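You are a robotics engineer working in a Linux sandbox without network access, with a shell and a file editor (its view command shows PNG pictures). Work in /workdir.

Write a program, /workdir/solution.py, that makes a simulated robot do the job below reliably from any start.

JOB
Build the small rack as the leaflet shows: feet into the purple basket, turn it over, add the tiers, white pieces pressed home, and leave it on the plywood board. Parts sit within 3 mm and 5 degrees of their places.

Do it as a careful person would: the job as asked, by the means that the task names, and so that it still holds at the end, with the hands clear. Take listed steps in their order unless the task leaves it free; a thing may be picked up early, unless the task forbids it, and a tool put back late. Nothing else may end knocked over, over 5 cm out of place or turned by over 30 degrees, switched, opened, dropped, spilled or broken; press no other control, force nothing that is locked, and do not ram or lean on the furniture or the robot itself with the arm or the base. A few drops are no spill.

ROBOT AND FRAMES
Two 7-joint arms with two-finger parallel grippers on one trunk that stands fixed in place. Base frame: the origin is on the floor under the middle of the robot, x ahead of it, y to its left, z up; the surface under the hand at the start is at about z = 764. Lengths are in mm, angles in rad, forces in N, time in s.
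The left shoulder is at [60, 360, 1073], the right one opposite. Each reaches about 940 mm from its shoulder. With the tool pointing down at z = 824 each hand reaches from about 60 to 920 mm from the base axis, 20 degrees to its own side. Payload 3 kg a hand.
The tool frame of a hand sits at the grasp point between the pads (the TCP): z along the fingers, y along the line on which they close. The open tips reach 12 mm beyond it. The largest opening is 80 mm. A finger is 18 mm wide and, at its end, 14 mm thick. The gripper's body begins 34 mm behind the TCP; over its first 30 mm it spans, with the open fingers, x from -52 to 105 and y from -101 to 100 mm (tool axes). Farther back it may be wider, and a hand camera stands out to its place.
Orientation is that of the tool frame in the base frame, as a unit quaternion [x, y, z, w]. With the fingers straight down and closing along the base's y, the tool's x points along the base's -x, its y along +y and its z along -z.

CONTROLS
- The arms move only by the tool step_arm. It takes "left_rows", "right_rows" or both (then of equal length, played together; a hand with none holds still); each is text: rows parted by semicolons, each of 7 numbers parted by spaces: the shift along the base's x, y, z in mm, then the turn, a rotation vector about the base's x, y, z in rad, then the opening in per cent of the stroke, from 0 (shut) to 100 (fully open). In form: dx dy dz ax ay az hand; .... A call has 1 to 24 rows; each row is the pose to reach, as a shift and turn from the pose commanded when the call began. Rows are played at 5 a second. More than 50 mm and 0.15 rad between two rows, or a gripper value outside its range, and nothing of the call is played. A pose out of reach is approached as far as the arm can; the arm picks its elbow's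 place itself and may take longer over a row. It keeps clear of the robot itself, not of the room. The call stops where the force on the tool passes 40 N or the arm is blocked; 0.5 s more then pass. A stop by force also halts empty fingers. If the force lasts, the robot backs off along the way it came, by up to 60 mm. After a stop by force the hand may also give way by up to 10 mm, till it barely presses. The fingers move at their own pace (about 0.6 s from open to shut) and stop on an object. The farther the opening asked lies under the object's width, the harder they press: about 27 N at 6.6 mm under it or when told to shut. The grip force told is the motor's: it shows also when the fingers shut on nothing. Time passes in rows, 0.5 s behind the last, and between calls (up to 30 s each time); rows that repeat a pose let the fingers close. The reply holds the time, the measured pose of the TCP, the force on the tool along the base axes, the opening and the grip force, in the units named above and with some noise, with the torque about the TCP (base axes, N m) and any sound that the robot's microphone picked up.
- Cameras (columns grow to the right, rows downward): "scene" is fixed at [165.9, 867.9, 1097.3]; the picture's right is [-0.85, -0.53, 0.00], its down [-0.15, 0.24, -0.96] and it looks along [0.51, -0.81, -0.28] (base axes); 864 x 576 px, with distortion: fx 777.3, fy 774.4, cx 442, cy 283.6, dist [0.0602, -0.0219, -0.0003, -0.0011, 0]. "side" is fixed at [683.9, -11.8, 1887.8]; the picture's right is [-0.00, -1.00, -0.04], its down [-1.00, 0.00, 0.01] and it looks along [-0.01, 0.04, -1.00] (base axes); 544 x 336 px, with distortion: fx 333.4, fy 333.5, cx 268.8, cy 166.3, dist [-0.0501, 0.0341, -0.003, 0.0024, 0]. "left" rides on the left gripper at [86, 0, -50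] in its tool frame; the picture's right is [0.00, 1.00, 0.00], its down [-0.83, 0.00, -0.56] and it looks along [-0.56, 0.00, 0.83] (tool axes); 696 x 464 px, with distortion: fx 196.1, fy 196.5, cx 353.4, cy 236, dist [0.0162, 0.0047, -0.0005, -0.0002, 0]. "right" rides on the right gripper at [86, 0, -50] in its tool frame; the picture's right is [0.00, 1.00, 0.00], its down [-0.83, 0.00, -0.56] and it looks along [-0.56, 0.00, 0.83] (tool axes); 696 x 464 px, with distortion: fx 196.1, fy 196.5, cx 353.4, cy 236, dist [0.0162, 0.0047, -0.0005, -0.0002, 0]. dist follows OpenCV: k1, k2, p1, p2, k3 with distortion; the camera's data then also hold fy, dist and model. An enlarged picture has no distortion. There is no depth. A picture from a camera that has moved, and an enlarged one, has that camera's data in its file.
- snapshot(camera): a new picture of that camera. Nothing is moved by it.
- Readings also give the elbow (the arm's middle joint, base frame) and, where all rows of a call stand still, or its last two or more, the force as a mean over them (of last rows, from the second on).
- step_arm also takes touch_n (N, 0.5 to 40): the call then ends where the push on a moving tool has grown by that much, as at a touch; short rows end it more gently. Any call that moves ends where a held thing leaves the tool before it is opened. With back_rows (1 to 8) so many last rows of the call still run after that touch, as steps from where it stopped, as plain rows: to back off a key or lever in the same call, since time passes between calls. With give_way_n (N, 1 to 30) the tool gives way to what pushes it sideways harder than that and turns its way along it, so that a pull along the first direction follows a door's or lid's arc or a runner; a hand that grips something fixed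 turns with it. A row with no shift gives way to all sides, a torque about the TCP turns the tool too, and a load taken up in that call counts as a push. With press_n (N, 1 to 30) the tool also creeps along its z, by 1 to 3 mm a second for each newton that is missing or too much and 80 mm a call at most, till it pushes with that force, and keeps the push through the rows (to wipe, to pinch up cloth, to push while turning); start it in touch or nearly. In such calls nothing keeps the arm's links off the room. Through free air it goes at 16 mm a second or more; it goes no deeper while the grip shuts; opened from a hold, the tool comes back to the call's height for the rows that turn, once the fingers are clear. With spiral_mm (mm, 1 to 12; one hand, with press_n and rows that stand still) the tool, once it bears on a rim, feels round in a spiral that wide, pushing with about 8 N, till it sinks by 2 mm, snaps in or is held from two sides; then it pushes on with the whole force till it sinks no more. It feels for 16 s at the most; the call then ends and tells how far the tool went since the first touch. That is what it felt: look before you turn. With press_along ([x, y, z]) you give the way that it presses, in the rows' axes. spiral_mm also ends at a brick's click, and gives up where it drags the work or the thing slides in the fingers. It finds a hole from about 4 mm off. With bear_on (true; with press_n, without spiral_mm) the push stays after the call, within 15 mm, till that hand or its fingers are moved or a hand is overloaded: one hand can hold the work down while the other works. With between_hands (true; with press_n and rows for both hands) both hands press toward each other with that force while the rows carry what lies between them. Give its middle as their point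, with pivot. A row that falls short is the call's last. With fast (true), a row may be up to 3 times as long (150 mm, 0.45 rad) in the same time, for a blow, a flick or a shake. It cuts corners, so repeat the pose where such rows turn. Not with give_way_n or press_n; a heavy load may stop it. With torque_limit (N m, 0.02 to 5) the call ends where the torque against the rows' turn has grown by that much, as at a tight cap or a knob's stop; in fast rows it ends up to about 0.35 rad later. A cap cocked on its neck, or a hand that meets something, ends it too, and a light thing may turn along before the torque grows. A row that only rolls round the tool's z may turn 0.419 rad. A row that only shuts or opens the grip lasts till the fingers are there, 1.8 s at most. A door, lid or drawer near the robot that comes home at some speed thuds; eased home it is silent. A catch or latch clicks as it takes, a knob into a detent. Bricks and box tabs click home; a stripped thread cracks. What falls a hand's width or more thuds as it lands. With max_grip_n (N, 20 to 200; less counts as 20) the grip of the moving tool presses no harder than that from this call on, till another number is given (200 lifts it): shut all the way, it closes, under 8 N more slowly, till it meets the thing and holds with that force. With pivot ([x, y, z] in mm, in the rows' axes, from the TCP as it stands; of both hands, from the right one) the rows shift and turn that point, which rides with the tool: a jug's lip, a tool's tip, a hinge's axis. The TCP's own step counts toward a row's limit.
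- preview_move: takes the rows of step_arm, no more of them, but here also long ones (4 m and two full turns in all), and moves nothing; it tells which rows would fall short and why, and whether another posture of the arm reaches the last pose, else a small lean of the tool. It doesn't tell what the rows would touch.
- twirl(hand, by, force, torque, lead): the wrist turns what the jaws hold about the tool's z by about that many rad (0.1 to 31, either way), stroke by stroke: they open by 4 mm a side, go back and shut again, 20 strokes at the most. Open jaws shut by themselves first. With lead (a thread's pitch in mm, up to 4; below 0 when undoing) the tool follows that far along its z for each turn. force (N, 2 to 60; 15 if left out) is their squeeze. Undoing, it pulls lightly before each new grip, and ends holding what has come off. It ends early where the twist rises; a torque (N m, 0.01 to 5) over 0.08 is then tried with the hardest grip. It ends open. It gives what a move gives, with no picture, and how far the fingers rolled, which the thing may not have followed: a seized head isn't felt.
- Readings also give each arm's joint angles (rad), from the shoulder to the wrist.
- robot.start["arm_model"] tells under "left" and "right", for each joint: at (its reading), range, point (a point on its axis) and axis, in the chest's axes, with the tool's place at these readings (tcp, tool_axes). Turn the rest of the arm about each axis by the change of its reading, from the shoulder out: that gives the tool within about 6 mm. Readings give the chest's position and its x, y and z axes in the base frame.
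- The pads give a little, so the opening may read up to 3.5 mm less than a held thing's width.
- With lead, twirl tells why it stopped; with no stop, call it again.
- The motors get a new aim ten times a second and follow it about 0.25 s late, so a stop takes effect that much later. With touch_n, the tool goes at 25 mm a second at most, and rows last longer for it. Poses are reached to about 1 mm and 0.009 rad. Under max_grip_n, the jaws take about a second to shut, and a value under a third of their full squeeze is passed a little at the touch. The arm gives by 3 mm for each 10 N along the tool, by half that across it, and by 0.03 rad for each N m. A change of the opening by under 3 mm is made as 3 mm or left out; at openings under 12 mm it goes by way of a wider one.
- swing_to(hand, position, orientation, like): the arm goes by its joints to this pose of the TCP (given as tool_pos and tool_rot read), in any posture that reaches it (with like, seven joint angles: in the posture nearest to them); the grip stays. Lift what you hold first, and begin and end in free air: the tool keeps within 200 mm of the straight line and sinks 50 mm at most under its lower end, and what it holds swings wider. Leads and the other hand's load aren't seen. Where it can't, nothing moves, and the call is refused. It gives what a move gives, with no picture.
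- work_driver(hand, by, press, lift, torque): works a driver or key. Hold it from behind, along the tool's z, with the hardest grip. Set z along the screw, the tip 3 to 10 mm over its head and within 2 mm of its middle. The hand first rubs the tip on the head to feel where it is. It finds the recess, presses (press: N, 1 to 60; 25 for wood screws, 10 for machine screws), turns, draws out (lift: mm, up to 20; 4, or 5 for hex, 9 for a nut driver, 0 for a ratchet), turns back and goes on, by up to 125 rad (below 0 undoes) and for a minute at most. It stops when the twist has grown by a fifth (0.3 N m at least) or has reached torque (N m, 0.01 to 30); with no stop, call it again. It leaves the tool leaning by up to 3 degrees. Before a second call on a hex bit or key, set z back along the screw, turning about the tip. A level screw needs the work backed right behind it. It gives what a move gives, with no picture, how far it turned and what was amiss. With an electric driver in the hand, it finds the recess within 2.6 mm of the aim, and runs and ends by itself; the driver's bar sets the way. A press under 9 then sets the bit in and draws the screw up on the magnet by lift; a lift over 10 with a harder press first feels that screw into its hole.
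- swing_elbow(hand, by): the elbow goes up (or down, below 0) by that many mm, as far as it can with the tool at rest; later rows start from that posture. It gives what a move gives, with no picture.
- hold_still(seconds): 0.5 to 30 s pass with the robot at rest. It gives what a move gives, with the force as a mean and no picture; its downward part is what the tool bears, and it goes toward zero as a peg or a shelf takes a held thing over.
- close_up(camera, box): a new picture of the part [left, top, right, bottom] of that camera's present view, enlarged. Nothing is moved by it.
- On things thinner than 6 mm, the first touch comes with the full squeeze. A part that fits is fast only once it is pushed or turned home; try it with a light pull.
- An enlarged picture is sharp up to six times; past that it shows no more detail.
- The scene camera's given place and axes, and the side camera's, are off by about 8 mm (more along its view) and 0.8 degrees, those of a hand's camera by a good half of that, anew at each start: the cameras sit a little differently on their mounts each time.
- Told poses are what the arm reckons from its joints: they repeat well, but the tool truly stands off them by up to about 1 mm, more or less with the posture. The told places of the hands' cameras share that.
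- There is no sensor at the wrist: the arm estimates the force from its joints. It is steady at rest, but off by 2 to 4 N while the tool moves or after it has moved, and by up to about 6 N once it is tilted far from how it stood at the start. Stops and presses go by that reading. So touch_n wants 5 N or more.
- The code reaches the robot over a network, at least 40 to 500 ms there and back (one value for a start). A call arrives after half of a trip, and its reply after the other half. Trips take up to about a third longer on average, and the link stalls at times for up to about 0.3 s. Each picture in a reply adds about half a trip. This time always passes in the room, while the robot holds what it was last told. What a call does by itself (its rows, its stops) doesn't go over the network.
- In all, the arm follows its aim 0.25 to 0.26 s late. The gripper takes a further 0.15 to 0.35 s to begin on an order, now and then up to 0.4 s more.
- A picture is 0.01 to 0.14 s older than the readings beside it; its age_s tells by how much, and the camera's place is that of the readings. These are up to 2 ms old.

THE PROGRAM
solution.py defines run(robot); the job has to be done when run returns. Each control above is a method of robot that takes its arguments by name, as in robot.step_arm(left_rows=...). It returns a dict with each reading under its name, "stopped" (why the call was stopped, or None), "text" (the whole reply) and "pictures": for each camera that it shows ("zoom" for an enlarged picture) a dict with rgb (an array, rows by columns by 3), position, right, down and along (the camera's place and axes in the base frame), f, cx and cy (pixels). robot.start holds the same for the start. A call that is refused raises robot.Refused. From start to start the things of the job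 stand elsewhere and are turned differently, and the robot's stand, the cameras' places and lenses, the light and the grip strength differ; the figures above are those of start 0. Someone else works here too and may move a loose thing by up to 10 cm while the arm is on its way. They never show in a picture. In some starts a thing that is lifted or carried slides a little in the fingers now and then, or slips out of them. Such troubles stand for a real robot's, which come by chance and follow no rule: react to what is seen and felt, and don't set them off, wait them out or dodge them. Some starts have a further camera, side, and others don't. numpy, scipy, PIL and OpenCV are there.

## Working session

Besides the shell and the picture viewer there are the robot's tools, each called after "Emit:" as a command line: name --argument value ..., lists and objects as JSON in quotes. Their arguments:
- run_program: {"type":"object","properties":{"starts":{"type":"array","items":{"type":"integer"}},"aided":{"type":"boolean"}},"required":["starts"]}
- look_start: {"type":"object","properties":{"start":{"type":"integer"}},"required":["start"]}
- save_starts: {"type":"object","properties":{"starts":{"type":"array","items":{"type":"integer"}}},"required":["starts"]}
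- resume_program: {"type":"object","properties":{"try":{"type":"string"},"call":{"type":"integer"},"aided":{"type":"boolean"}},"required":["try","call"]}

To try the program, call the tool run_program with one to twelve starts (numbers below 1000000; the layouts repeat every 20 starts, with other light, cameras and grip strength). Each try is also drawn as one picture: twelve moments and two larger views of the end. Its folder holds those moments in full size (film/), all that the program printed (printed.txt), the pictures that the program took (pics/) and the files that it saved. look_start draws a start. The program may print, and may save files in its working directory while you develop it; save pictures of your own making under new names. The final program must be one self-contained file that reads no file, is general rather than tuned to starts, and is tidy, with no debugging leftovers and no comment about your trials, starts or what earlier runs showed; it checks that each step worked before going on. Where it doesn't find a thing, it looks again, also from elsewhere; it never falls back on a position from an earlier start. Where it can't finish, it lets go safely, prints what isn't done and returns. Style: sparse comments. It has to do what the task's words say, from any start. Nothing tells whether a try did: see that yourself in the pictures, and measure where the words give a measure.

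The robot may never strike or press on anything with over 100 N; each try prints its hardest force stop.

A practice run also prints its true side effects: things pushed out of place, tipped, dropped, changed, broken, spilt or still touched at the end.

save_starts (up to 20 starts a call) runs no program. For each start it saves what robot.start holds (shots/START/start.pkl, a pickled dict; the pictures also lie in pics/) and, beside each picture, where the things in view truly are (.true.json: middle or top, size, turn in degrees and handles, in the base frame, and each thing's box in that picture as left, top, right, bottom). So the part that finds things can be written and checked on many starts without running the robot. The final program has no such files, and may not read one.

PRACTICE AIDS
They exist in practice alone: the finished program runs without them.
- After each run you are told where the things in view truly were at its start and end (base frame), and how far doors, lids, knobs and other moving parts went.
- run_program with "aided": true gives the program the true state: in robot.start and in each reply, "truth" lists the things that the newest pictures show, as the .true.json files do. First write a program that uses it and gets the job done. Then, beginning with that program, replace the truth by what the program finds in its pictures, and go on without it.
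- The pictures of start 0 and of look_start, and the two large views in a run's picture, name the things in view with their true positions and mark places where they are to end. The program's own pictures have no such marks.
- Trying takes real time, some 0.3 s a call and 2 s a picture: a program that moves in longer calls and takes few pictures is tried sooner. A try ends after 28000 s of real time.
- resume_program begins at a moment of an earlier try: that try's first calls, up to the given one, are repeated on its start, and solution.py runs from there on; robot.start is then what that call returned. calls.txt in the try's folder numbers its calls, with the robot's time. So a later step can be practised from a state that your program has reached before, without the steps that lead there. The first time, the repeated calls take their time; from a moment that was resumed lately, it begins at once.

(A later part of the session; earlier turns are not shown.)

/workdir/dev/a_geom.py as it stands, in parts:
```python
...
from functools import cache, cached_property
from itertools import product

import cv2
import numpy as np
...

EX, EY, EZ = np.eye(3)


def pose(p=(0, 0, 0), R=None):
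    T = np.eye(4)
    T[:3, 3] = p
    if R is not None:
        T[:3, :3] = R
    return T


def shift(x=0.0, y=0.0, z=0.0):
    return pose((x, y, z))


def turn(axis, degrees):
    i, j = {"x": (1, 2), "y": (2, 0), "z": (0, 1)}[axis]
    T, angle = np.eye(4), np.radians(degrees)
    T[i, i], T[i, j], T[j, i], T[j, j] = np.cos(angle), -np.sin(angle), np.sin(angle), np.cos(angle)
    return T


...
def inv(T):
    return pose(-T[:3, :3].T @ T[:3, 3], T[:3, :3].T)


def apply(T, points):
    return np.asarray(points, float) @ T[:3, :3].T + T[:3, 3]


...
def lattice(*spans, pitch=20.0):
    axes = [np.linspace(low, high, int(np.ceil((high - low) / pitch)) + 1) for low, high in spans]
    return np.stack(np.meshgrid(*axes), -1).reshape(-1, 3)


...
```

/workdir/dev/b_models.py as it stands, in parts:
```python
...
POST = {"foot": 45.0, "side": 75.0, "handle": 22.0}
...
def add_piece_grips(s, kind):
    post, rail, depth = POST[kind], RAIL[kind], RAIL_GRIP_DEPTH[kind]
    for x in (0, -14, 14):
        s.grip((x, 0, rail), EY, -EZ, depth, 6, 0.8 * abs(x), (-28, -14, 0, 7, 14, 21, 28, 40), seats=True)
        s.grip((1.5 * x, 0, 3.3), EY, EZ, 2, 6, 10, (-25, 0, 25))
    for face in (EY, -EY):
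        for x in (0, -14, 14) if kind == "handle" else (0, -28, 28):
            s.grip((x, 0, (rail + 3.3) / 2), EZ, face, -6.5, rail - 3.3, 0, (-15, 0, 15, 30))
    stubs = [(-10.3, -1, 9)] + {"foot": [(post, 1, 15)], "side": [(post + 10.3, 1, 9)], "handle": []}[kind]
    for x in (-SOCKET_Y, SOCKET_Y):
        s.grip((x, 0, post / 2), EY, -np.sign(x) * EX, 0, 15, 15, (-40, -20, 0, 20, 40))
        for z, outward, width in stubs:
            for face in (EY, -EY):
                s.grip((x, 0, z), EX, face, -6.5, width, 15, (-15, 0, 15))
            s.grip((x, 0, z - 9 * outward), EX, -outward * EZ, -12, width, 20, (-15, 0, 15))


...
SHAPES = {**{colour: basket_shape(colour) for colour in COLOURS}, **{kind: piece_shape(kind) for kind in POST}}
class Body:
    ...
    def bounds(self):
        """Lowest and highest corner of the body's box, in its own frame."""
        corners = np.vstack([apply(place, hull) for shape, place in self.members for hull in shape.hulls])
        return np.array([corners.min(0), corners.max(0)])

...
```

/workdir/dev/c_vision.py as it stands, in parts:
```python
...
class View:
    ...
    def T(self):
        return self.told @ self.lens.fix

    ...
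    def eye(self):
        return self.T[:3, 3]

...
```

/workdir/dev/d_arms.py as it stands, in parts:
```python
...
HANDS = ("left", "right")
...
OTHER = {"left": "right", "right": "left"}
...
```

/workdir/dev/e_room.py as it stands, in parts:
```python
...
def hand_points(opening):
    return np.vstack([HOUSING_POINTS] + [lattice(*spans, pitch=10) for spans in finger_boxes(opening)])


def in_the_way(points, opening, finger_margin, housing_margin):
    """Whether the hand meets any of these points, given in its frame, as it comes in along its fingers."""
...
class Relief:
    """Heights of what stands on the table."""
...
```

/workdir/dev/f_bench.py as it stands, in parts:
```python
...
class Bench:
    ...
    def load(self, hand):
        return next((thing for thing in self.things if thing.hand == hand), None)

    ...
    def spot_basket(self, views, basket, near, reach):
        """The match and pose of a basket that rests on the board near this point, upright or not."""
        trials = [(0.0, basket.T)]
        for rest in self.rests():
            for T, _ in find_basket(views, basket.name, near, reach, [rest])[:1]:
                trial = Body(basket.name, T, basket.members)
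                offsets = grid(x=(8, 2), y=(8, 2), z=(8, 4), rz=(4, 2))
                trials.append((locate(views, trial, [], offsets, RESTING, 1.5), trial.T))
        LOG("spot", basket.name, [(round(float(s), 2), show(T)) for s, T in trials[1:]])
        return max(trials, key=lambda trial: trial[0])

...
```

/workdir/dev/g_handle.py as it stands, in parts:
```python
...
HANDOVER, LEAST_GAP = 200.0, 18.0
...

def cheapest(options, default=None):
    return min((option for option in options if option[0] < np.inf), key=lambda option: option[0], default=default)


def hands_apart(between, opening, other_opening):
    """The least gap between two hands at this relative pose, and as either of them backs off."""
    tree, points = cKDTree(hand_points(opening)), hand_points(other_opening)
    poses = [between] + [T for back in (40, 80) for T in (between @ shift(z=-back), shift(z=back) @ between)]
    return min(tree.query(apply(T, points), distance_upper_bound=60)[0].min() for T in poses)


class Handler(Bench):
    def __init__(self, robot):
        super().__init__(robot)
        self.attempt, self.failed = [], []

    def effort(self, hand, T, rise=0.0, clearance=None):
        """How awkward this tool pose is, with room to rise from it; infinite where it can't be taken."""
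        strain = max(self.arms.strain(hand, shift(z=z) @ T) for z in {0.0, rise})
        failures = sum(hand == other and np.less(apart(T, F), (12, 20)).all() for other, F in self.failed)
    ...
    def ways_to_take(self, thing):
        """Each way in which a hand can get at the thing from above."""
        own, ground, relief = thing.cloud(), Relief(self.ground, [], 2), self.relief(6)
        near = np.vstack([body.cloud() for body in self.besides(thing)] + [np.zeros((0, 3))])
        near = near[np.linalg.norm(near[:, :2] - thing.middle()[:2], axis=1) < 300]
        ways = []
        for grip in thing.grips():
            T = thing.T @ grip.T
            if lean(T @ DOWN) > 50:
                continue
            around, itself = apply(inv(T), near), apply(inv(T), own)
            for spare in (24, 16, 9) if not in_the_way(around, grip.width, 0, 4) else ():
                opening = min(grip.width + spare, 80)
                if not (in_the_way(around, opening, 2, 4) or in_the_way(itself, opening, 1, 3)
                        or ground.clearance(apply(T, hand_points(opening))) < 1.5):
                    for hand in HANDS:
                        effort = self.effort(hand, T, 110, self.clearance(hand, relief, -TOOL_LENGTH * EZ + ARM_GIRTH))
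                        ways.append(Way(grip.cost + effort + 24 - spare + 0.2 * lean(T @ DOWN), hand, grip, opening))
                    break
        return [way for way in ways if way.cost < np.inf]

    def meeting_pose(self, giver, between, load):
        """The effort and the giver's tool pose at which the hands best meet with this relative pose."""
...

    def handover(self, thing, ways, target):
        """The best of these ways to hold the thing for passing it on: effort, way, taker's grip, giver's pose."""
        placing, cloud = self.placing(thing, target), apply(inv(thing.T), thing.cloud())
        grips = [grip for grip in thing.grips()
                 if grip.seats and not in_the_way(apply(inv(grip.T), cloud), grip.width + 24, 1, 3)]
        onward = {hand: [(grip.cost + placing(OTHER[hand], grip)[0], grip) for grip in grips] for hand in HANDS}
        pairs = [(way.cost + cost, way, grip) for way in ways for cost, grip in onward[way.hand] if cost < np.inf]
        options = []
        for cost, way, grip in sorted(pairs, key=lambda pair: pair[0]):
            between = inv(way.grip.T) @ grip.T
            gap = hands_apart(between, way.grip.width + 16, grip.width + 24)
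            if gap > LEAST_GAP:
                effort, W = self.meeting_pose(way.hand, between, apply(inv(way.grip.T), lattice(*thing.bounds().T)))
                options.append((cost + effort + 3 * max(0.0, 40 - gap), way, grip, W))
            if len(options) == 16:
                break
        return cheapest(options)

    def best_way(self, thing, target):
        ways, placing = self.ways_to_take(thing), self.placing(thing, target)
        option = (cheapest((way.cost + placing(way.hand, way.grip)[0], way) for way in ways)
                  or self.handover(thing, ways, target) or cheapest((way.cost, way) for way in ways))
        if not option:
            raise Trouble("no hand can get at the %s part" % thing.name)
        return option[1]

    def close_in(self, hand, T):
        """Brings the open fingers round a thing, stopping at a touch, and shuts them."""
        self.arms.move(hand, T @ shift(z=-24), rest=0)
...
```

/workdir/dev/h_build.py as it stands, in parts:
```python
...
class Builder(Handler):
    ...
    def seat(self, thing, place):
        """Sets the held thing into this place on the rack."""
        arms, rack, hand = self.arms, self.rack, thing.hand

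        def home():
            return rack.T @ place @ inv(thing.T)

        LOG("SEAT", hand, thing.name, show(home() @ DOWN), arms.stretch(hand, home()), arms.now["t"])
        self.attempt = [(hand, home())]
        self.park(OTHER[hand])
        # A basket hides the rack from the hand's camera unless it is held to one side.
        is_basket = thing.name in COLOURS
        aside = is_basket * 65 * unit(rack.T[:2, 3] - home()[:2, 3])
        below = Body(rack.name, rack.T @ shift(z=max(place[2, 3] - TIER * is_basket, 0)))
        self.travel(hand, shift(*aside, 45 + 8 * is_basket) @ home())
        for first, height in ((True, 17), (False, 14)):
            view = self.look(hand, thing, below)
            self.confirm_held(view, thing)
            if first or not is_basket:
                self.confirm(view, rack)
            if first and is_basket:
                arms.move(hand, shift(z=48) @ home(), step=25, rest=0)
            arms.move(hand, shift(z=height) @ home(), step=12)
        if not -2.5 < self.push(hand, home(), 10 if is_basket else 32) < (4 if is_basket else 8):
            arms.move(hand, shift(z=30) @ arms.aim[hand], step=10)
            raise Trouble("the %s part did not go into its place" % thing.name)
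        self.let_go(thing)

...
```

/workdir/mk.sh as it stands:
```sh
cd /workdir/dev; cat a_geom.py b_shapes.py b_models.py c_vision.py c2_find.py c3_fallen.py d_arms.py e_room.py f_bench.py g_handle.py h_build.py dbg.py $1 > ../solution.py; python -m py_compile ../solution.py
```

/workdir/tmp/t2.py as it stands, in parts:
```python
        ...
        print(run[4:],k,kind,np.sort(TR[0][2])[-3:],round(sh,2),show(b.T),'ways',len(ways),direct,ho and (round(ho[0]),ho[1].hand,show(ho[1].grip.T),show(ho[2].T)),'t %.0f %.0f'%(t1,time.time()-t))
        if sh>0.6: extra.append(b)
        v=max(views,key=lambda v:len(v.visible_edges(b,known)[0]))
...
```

View /workdir/tmp/m.png

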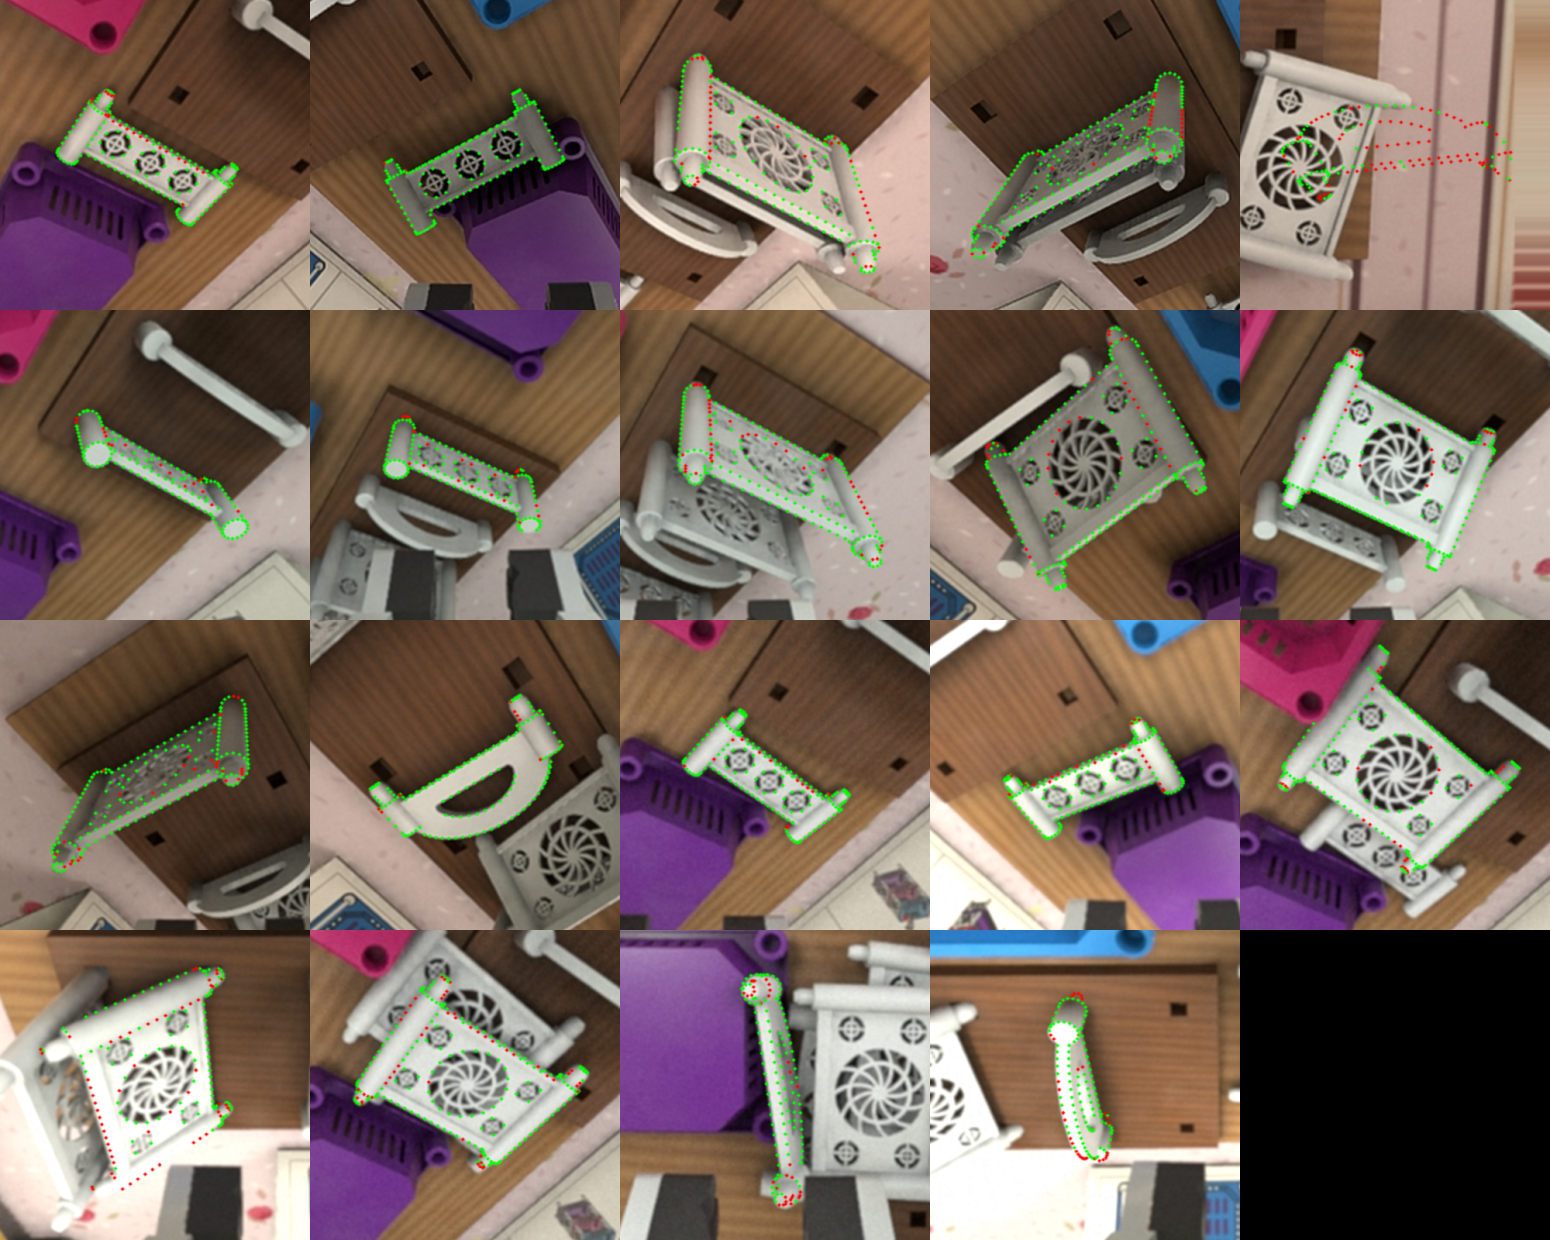

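```bash
cd /workdir; cat > tmp/t6.py <<'EOF'
exec(open('/workdir/dev/load.py').read())
for kind in POST:
    gs=SHAPES[kind].grips; seats=[g for g in gs if g.seats]
    print(kind)
    seen=set()
    for g in gs:
        if g.seats or g.T[0,3]<-1e-6 or g.T[1,2]<-0.5: continue
        gaps=[(hands_apart(inv(g.T)@s.T,g.width+16,s.width+24),s) for s in seats]
        gp,s=max(gaps,key=lambda t:t[0])
        print('  p',g.T[:3,3].round(),'z',g.T[:3,2].round(1),'x',g.T[:3,0].round(1),'w%.0f'%g.width,'gap %.0f n>18: %d n>10: %d'%(gp,sum(a>18 for a,_ in gaps),sum(a>10 for a,_ in gaps)))
EOF
python tmp/t6.py | awk '/^side/{p=1} /^handle/{p=1} /^foot/{p=0} p' | grep -v " z \[[^]]*\] x zzz" | head -120
```

```text
side
  p [0. 0. 5.] z [0. 0. 1.] x [1. 0. 0.] w6 gap 41 n>18: 48 n>10: 48
  p [0. 0. 3.] z [-0.4  0.   0.9] x [0.9 0.  0.4] w6 gap 44 n>18: 48 n>10: 48
  p [ 0. -0.  3.] z [-0.4  0.   0.9] x [-0.9  0.  -0.4] w6 gap 44 n>18: 48 n>10: 48
  p [0. 0. 5.] z [0. 0. 1.] x [-1.  0.  0.] w6 gap 41 n>18: 48 n>10: 48
  p [21.  0.  3.] z [0.4 0.  0.9] x [ 0.9  0.  -0.4] w6 gap 51 n>18: 48 n>10: 48
  p [21.  0.  5.] z [0. 0. 1.] x [1. 0. 0.] w6 gap 48 n>18: 48 n>10: 48
  p [21.  0.  3.] z [-0.4  0.   0.9] x [0.9 0.  0.4] w6 gap 53 n>18: 48 n>10: 48
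  p [21. -0.  3.] z [-0.4  0.   0.9] x [-0.9  0.  -0.4] w6 gap 53 n>18: 48 n>10: 48
  p [21.  0.  5.] z [0. 0. 1.] x [-1.  0.  0.] w6 gap 48 n>18: 48 n>10: 48
  p [21.  0.  3.] z [ 0.4 -0.   0.9] x [-0.9  0.   0.4] w6 gap 51 n>18: 48 n>10: 48
  p [ 2. -8. 38.] z [-0.3  1.   0. ] x [-1.  -0.3  0. ] w69 gap 4 n>18: 0 n>10: 0
  p [ 0. -6. 38.] z [0. 1. 0.] x [-1.  0.  0.] w69 gap 2 n>18: 0 n>10: 0
  p [ 0. -6. 38.] z [0. 1. 0.] x [1. 0. 0.] w69 gap 2 n>18: 0 n>10: 0
  p [ 2. -8. 38.] z [-0.3  1.  -0. ] x [1.  0.3 0. ] w69 gap 4 n>18: 0 n>10: 0
  p [ 5. -8. 38.] z [-0.5  0.9 -0. ] x [0.9 0.5 0. ] w69 gap 6 n>18: 0 n>10: 0
  p [30. -8. 38.] z [-0.3  1.   0. ] x [-1.  -0.3  0. ] w69 gap 20 n>18: 1 n>10: 6
  p [28. -6. 38.] z [0. 1. 0.] x [-1.  0.  0.] w69 gap 8 n>18: 0 n>10: 0
  p [26. -8. 38.] z [0.3 1.  0. ] x [-1.   0.3  0. ] w69 gap 3 n>18: 0 n>10: 0
  p [23. -8. 38.] z [0.5 0.9 0. ] x [-0.9  0.5  0. ] w69 gap 2 n>18: 0 n>10: 0
  p [26. -8. 38.] z [0.3 1.  0. ] x [ 1.  -0.3  0. ] w69 gap 3 n>18: 0 n>10: 0
  p [28. -6. 38.] z [0. 1. 0.] x [1. 0. 0.] w69 gap 8 n>18: 0 n>10: 0
  p [30. -8. 38.] z [-0.3  1.  -0. ] x [1.  0.3 0. ] w69 gap 21 n>18: 1 n>10: 6
  p [33. -8. 38.] z [-0.5  0.9 -0. ] x [0.9 0.5 0. ] w69 gap 25 n>18: 4 n>10: 11
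  p [55.  0. 35.] z [-0.8  0.   0.6] x [0.6 0.  0.8] w15 gap 52 n>18: 42 n>10: 44
  p [54.  0. 37.] z [-0.9  0.   0.3] x [0.3 0.  0.9] w15 gap 50 n>18: 34 n>10: 37
  p [52.  0. 38.] z [-1.  0.  0.] x [0. 0. 1.] w15 gap 46 n>18: 23 n>10: 25
  p [54.  0. 38.] z [-0.9  0.  -0.3] x [-0.3  0.   0.9] w15 gap 47 n>18: 13 n>10: 15
  p [55.  0. 40.] z [-0.8  0.  -0.6] x [-0.6  0.   0.8] w15 gap 25 n>18: 1 n>10: 3
  p [55. -0. 40.] z [-0.8  0.  -0.6] x [ 0.6  0.  -0.8] w15 gap 50 n>18: 15 n>10: 17
  p [54. -0. 38.] z [-0.9  0.  -0.3] x [ 0.3  0.  -0.9] w15 gap 47 n>18: 24 n>10: 27
  p [52.  0. 38.] z [-1.  0.  0.] x [ 0.  0. -1.] w15 gap 47 n>18: 32 n>10: 36
  p [54.  0. 37.] z [-0.9 -0.   0.3] x [-0.3  0.  -0.9] w15 gap 50 n>18: 38 n>10: 39
  p [55.  0. 35.] z [-0.8 -0.   0.6] x [-0.6  0.  -0.8] w15 gap 52 n>18: 43 n>10: 45
  p [ 52.  -8. -12.] z [0.  1.  0.3] x [ 0.  -0.3  1. ] w9 gap 52 n>18: 28 n>10: 37
  p [ 52.  -6. -10.] z [0. 1. 0.] x [0. 0. 1.] w9 gap 38 n>18: 12 n>10: 27
  p [52. -8. -8.] z [ 0.   1.  -0.3] x [0.  0.3 1. ] w9 gap 26 n>18: 8 n>10: 13
  p [52. -8. -8.] z [ 0.   1.  -0.3] x [ 0.  -0.3 -1. ] w9 gap 27 n>18: 26 n>10: 45
  p [ 52.  -6. -10.] z [0. 1. 0.] x [ 0.  0. -1.] w9 gap 38 n>18: 48 n>10: 48
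  p [ 52.  -8. -12.] z [-0.   1.   0.3] x [ 0.   0.3 -1. ] w9 gap 53 n>18: 48 n>10: 48
  p [ 52.   3. -14.] z [ 0.  -0.3  1. ] x [ 0.  -1.  -0.3] w9 gap inf n>18: 48 n>10: 48
  p [ 52.   0. -13.] z [0. 0. 1.] x [ 0. -1.  0.] w9 gap inf n>18: 48 n>10: 48
  p [ 52.  -3. -14.] z [0.  0.3 1. ] x [ 0.  -1.   0.3] w9 gap inf n>18: 48 n>10: 48
  p [ 52.  -3. -14.] z [0.  0.3 1. ] x [ 0.   1.  -0.3] w9 gap inf n>18: 48 n>10: 48
  p [ 52.   0. -13.] z [0. 0. 1.] x [0. 1. 0.] w9 gap inf n>18: 48 n>10: 48
  p [ 52.   3. -14.] z [-0.  -0.3  1. ] x [0.  1.  0.3] w9 gap inf n>18: 48 n>10: 48
  p [52. -8. 83.] z [0.  1.  0.3] x [ 0.  -0.3  1. ] w9 gap 6 n>18: 0 n>10: 0
  p [52. -6. 85.] z [0. 1. 0.] x [0. 0. 1.] w9 gap 3 n>18: 0 n>10: 0
  p [52. -8. 87.] z [ 0.   1.  -0.3] x [0.  0.3 1. ] w9 gap 4 n>18: 0 n>10: 0
  p [52. -8. 87.] z [ 0.   1.  -0.3] x [ 0.  -0.3 -1. ] w9 gap 4 n>18: 0 n>10: 0
  p [52. -6. 85.] z [0. 1. 0.] x [ 0.  0. -1.] w9 gap 3 n>18: 0 n>10: 0
  p [52. -8. 83.] z [-0.   1.   0.3] x [ 0.   0.3 -1. ] w9 gap 6 n>18: 0 n>10: 0
  p [52. -3. 89.] z [ 0.   0.3 -1. ] x [0.  1.  0.3] w9 gap 2 n>18: 0 n>10: 0
  p [52.  0. 88.] z [ 0.  0. -1.] x [0. 1. 0.] w9 gap 3 n>18: 0 n>10: 0
  p [52.  3. 89.] z [ 0.  -0.3 -1. ] x [ 0.   1.  -0.3] w9 gap 2 n>18: 0 n>10: 0
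  p [52.  3. 89.] z [ 0.  -0.3 -1. ] x [ 0.  -1.   0.3] w9 gap 2 n>18: 0 n>10: 0
  p [52.  0. 88.] z [ 0.  0. -1.] x [ 0. -1.  0.] w9 gap 3 n>18: 0 n>10: 0
  p [52. -3. 89.] z [-0.   0.3 -1. ] x [ 0.  -1.  -0.3] w9 gap 2 n>18: 0 n>10: 0
handle
  p [0. 0. 5.] z [0. 0. 1.] x [1. 0. 0.] w6 gap 13 n>18: 0 n>10: 44
  p [0. 0. 3.] z [-0.4  0.   0.9] x [0.9 0.  0.4] w6 gap 17 n>18: 0 n>10: 43
  p [ 0. -0.  3.] z [-0.4  0.   0.9] x [-0.9  0.  -0.4] w6 gap 18 n>18: 1 n>10: 45
  p [0. 0. 5.] z [0. 0. 1.] x [-1.  0.  0.] w6 gap 13 n>18: 0 n>10: 44
  p [21.  0.  3.] z [0.4 0.  0.9] x [ 0.9  0.  -0.4] w6 gap 32 n>18: 22 n>10: 45
  p [21.  0.  5.] z [0. 0. 1.] x [1. 0. 0.] w6 gap 28 n>18: 16 n>10: 47
  p [21.  0.  3.] z [-0.4  0.   0.9] x [0.9 0.  0.4] w6 gap 28 n>18: 22 n>10: 48
  p [21. -0.  3.] z [-0.4  0.   0.9] x [-0.9  0.  -0.4] w6 gap 28 n>18: 23 n>10: 48
  p [21.  0.  5.] z [0. 0. 1.] x [-1.  0.  0.] w6 gap 28 n>18: 16 n>10: 47
  p [21.  0.  3.] z [ 0.4 -0.   0.9] x [-0.9  0.   0.4] w6 gap 32 n>18: 21 n>10: 44
  p [ 2. -8. 24.] z [-0.3  1.   0. ] x [-1.  -0.3  0. ] w41 gap 4 n>18: 0 n>10: 0
  p [ 0. -6. 24.] z [0. 1. 0.] x [-1.  0.  0.] w41 gap 2 n>18: 0 n>10: 0
  p [ 0. -6. 24.] z [0. 1. 0.] x [1. 0. 0.] w41 gap 2 n>18: 0 n>10: 0
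  p [ 2. -8. 24.] z [-0.3  1.  -0. ] x [1.  0.3 0. ] w41 gap 4 n>18: 0 n>10: 0
  p [ 5. -8. 24.] z [-0.5  0.9 -0. ] x [0.9 0.5 0. ] w41 gap 7 n>18: 0 n>10: 0
  p [16. -8. 24.] z [-0.3  1.   0. ] x [-1.  -0.3  0. ] w41 gap 6 n>18: 0 n>10: 0
  p [14. -6. 24.] z [0. 1. 0.] x [-1.  0.  0.] w41 gap 4 n>18: 0 n>10: 0
  p [12. -8. 24.] z [0.3 1.  0. ] x [-1.   0.3  0. ] w41 gap 3 n>18: 0 n>10: 0
  p [ 9. -8. 24.] z [0.5 0.9 0. ] x [-0.9  0.5  0. ] w41 gap 2 n>18: 0 n>10: 0
  p [12. -8. 24.] z [0.3 1.  0. ] x [ 1.  -0.3  0. ] w41 gap 3 n>18: 0 n>10: 0
  p [14. -6. 24.] z [0. 1. 0.] x [1. 0. 0.] w41 gap 4 n>18: 0 n>10: 0
  p [16. -8. 24.] z [-0.3  1.  -0. ] x [1.  0.3 0. ] w41 gap 11 n>18: 0 n>10: 1
  p [19. -8. 24.] z [-0.5  0.9 -0. ] x [0.9 0.5 0. ] w41 gap 15 n>18: 0 n>10: 3
  p [55.  0.  8.] z [-0.8  0.   0.6] x [0.6 0.  0.8] w15 gap 50 n>18: 42 n>10: 44
  p [54.  0. 10.] z [-0.9  0.   0.3] x [0.3 0.  0.9] w15 gap 49 n>18: 34 n>10: 35
  p [52.  0. 11.] z [-1.  0.  0.] x [0. 0. 1.] w15 gap 46 n>18: 21 n>10: 24
  p [54.  0. 12.] z [-0.9  0.  -0.3] x [-0.3  0.   0.9] w15 gap 45 n>18: 13 n>10: 16
  p [55.  0. 14.] z [-0.8  0.  -0.6] x [-0.6  0.   0.8] w15 gap 26 n>18: 2 n>10: 4
  p [55. -0. 14.] z [-0.8  0.  -0.6] x [ 0.6  0.  -0.8] w15 gap 47 n>18: 13 n>10: 17
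  p [54. -0. 12.] z [-0.9  0.  -0.3] x [ 0.3  0.  -0.9] w15 gap 45 n>18: 24 n>10: 26
  p [52.  0. 11.] z [-1.  0.  0.] x [ 0.  0. -1.] w15 gap 46 n>18: 29 n>10: 33
  p [54.  0. 10.] z [-0.9 -0.   0.3] x [-0.3  0.  -0.9] w15 gap 49 n>18: 37 n>10: 39
  p [55.  0.  8.] z [-0.8 -0.   0.6] x [-0.6  0.  -0.8] w15 gap 50 n>18: 43 n>10: 45
  p [ 52.  -8. -12.] z [0.  1.  0.3] x [ 0.  -0.3  1. ] w9 gap 29 n>18: 10 n>10: 15
  p [ 52.  -6. -10.] z [0. 1. 0.] x [0. 0. 1.] w9 gap 16 n>18: 0 n>10: 19
  p [52. -8. -8.] z [ 0.   1.  -0.3] x [0.  0.3 1. ] w9 gap 6 n>18: 0 n>10: 0
  p [52. -8. -8.] z [ 0.   1.  -0.3] x [ 0.  -0.3 -1. ] w9 gap 6 n>18: 0 n>10: 0
  p [ 52.  -6. -10.] z [0. 1. 0.] x [ 0.  0. -1.] w9 gap 16 n>18: 0 n>10: 47
  p [ 52.  -8. -12.] z [-0.   1.   0.3] x [ 0.   0.3 -1. ] w9 gap 29 n>18: 48 n>10: 48
  p [ 52.   3. -14.] z [ 0.  -0.3  1. ] x [ 0.  -1.  -0.3] w9 gap 48 n>18: 48 n>10: 48
  p [ 52.   0. -13.] z [0. 0. 1.] x [ 0. -1.  0.] w9 gap 48 n>18: 48 n>10: 48
  p [ 52.  -3. -14.] z [0.  0.3 1. ] x [ 0.  -1.   0.3] w9 gap 48 n>18: 48 n>10: 48
  p [ 52.  -3. -14.] z [0.  0.3 1. ] x [ 0.   1.  -0.3] w9 gap 48 n>18: 48 n>10: 48
  p [ 52.   0. -13.] z [0. 0. 1.] x [0. 1. 0.] w9 gap 48 n>18: 48 n>10: 48
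  p [ 52.   3. -14.] z [-0.  -0.3  1. ] x [0.  1.  0.3] w9 gap 48 n>18: 48 n>10: 48
```

```bash
cd /workdir/dev; python - <<'EOF'
s=open('b_models.py').read()
s=s.replace("EZ, face, -6.5, rail - 3.3, 0,","EZ, face, -8.5, rail - 3.3, 0,").replace("EX, face, -6.5, width, 15,","EX, face, -8.5, width, 15,")
open('b_models.py','w').write(s)
s=open('g_handle.py').read()
s=s.replace("Relief(self.ground, [], 2)","Relief(self.ground, [], 0)").replace("in_the_way(around, grip.width, 0, 4)","in_the_way(around, grip.width, 0, 2.5)").replace("in_the_way(around, opening, 2, 4)","in_the_way(around, opening, spare / 8, 2.5)")
a=s.index('    def handover'); b=s.index('    def best_way')
s=s[:a]+'''    def handover(self, thing, ways, target):
        """The best of these ways to hold the thing for passing it on: effort, way, taker's grip, giver's pose."""
        placing, cloud = self.placing(thing, target), apply(inv(thing.T), thing.cloud())
        grips = [grip for grip in thing.grips()
                 if not in_the_way(apply(inv(grip.T), cloud), min(grip.width + 24, 80), 1, 3)]
        final = {hand: [(grip.cost + placing(hand, grip)[0], grip) for grip in grips] for hand in HANDS}
        final = {hand: sorted(filter(possible, final[hand]), key=first) for hand in HANDS}

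        def onward(hand):
            """Grips from which the other hand can take the thing in its turn."""
            lasts = final[OTHER[hand]][::3]
            return [(grip.cost + HANDOVER, grip) for grip in grips
                    if grip.width < 30 and any(hands_apart(grip, last) > 2 * LEAST_GAP for _, last in lasts)]

        for takers in (final.get, onward):
            takes, options = {hand: takers(OTHER[hand]) for hand in {way.hand for way in ways}}, []
            pairs = [(way.cost + cost, way, grip) for way in ways for cost, grip in takes[way.hand]]
            pairs = [(cost + 3 * max(0.0, 40 - gap), way, grip) for cost, way, grip in sorted(pairs, key=first)[:3000]
                     if (gap := hands_apart(way.grip, grip)) > LEAST_GAP]
            for cost, way, grip in sorted(pairs, key=first)[:16]:
                back = inv(way.grip.T)
                effort, W = self.meeting_pose(way.hand, back @ grip.T, apply(back, lattice(*thing.bounds().T)))
                options.append((cost + effort, way, grip, W))
            if cheapest(options):
                return cheapest(options)
        return None

'''+s[b:]
a=s.index('def cheapest'); b=s.index('class Handler')
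s=s[:a]+'''def possible(option):
    return option[0] < np.inf


def cheapest(options, default=None):
    return min(filter(possible, options), key=first, default=default)


@cache
def hand_tree(opening):
    return cKDTree(hand_points(opening))


def hands_apart(giving, taking):
    """The least gap between two hands at these grips on one thing, and as either of them backs off."""
    between, gap = inv(giving.T) @ taking.T, 60.0
    tree, points = hand_tree(giving.width + 16), hand_tree(taking.width + 24).data
    for T in (between, between @ shift(z=-50), shift(z=50) @ between):
        if gap > LEAST_GAP:
            gap = min(gap, tree.query(apply(T, points), distance_upper_bound=gap)[0].min())
    return gap


'''+s[b:]
s=s.replace("return [way for way in ways if way.cost < np.inf]","return list(filter(possible, ways))")
open('g_handle.py','w').write(s)
s=open('a_geom.py').read()
s=s.replace("from itertools import product\n","from itertools import product\nfrom operator import itemgetter\n").replace("EX, EY, EZ = np.eye(3)\n","EX, EY, EZ = np.eye(3)\nfirst = itemgetter(0)\n")
open('a_geom.py','w').write(s)
EOF
grep -n "first" h_build.py f_bench.py c*.py | head; sed -i 's/for first, height in ((True, 17), (False, 14)):/for far, height in ((True, 17), (False, 14)):/; s/if first or not is_basket/if far or not is_basket/; s/if first and is_basket/if far and is_basket/' h_build.py
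sed -i 's/key=lambda trial: trial\[0\])/key=first)/' f_bench.py c3_fallen.py
cd ..; python - <<'EOF'
s=open('tmp/t2.py').read()
s=s.replace("        if sh>0.6: extra","        SCENES.append((n,board,[(q.name,q.T) for q in B.things],sh))\n        if sh>0.6: extra").replace("ims=[]\n","ims=[]; SCENES=[]\n",1)+"pickle.dump(SCENES,open('tmp/scenes.pkl','wb'))\n"
open('tmp/t2.py','w').write(s)
EOF
timeout 570 python tmp/t2.py 013_start1 013_start2 013_start13 | cut -d' ' -f1-3,8-
```

```text
h_build.py:76:        for first, height in ((True, 17), (False, 14)):
h_build.py:79:            if first or not is_basket:
h_build.py:81:            if first and is_basket:
c2_find.py:114:    """Poses of the thin white upright things on the board, clearest first."""
start1 28 foot 0.9 [627.5 251.2 780.2 | 178.3 -0.1 -91.2] ways 0 0 None t 8 8
start1 33 foot 0.94 [622.3 -11.2 785.9 | -1.7 -6.2 -64.7] ways 8 0 (460, 'left', '[52.0 -9.7 47.6 | 90.0 -75.0 180.0]', '[-52.0 0.0 -13.3 | -90.0 0.0 0.0]') t 7 10
start1 38 side [667.1 430.5 795.3 | -179.6 -0.1 -15.8] ways 4 0 (436, 'left', '[52.0 -3.5 89.3 | 90.0 -15.0 180.0]', '[21.0 0.0 5.3 | 180.0 0.0 0.0]') t 7 9
start1 43 side [656.3 -203.4 795.2 | -179.7 -0.0 0.3] ways 10 0 (426, 'right', '[52.0 0.0 88.3 | 90.0 0.0 180.0]', '[21.0 0.0 5.3 | 0.0 0.0 0.0]') t 7 10
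start1 50 handle [687.1 529.7 795.3 | -83.9 0.5 136.0] ways 0 0 None t 6 6
start2 28 foot [715.1 384.8 783.9 | 179.9 -0.0 0.7] ways 27 18 None t 7 7
start2 33 foot [714.5 35.0 784.2 | 179.6 -0.2 -0.2] ways 60 43 None t 7 7
start2 38 side 0.84 [713.5 555.9 794.7 | 0.1 0.1 -0.1] ways 31 18 None t 7 8
start2 43 side [691.0 -14.9 794.0 | -174.1 0.3 53.0] ways 13 0 (446, 'right', '[52.0 8.5 85.3 | 90.0 -90.0 0.0]', '[52.0 -8.5 -10.3 | 90.0 90.0 0.0]') t 7 10
start2 48 side [712.6 491.4 794.3 | 0.2 0.3 56.0] ways 6 0 (440, 'left', '[-52.0 8.5 85.3 | 90.0 -90.0 0.0]', '[52.0 -8.5 -10.3 | 90.0 90.0 0.0]') t 8 10
start2 53 side [714.4 -144.5 784.6 | 0.1 -0.1 -0.1] ways 46 29 None t 8 8
start2 59 handle 0.91 [720.9 -66.9 793.0 | 177.4 0.0 91.2] ways 2 0 (484, 'right', '[52.0 9.7 -7.7 | 90.0 75.0 180.0]', '[-52.0 -3.5 -14.3 | 90.0 15.0 -0.0]') t 6 8
start13 28 foot [702.4 243.3 780.0 | 172.0 -0.0 -90.6] ways 0 0 None t 8 8
start13 33 foot [686.4 -23.2 786.3 | -2.4 4.8 -89.9] ways 7 0 (306, 'right', '[-52.0 -9.7 -12.9 | 90.0 75.0 -0.0]', '[0.0 0.0 34.0 | 180.0 0.0 180.0]') t 7 9
start13 38 side [668.4 319.8 788.8 | 174.2 3.5 -89.4] ways 9 0 (313, 'left', '[-52.0 -9.7 -7.7 | -90.0 75.0 -180.0]', '[0.0 0.0 68.5 | 0.0 0.0 180.0]') t 9 10
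start13 43 side [715.3 -188.3 791.1 | -0.1 -0.0 48.5] ways 0 0 None t 8 8
start13 48 side 0.8 [686.3 293.7 802.5 | 179.0 0.8 -92.4] ways 14 0 (286, 'left', '[52.0 -8.5 -10.3 | 90.0 90.0 0.0]', '[-0.3 -0.0 69.2 | 0.0 7.0 180.0]') t 9 10
start13 54 handle [679.2 197.6 824.1 | 9.3 -2.9 -166.1] ways 12 0 (264, 'left', '[52.0 0.0 -13.3 | -90.0 0.0 0.0]', '[-14.0 0.0 39.0 | 180.0 0.0 180.0]') t 7 9
start13 59 handle [715.4 -124.5 784.7 | 180.0 0.4 0.2] ways 50 50 None t 7 7
```

```bash
cd /workdir; ls; ls dev; wc -l dev/*.py; cat mk.sh; ls runs
```

```text
__pycache__
dev
dev_v1
mk.sh
mont.py
pics
runs
shots
solution.py
start0
tmp
a_geom.py
b_models.py
b_shapes.py
c2_find.py
c3_fallen.py
c_vision.py
d_arms.py
dbg.py
dry.py
e_room.py
f_bench.py
g_handle.py
h_build.py
load.py
mock.py
old
sheet.py
  118 dev/a_geom.py
  174 dev/b_models.py
  103 dev/b_shapes.py
  131 dev/c2_find.py
   97 dev/c3_fallen.py
  229 dev/c_vision.py
  153 dev/d_arms.py
   41 dev/dbg.py
   33 dev/dry.py
   77 dev/e_room.py
  299 dev/f_bench.py
  252 dev/g_handle.py
  247 dev/h_build.py
   26 dev/load.py
   19 dev/mock.py
    7 dev/sheet.py
 2006 total
cd /workdir/dev; cat a_geom.py b_shapes.py b_models.py c_vision.py c2_find.py c3_fallen.py d_arms.py e_room.py f_bench.py g_handle.py h_build.py dbg.py $1 > ../solution.py; python -m py_compile ../solution.py
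002_start7
003_start0
004_start0
005_start0
006_start0
007_start0
008_start27
008_start28
008_start30
008_start31
009_start27
009_start28
009_start30
010_start21
011_start21
011_start22
011_start23
011_start30
012_start24
012_start25
012_start26
012_start29
012_start32
012_start33
012_start34
012_start36
013_start1
013_start13
013_start2
014_start25
014_start30
```

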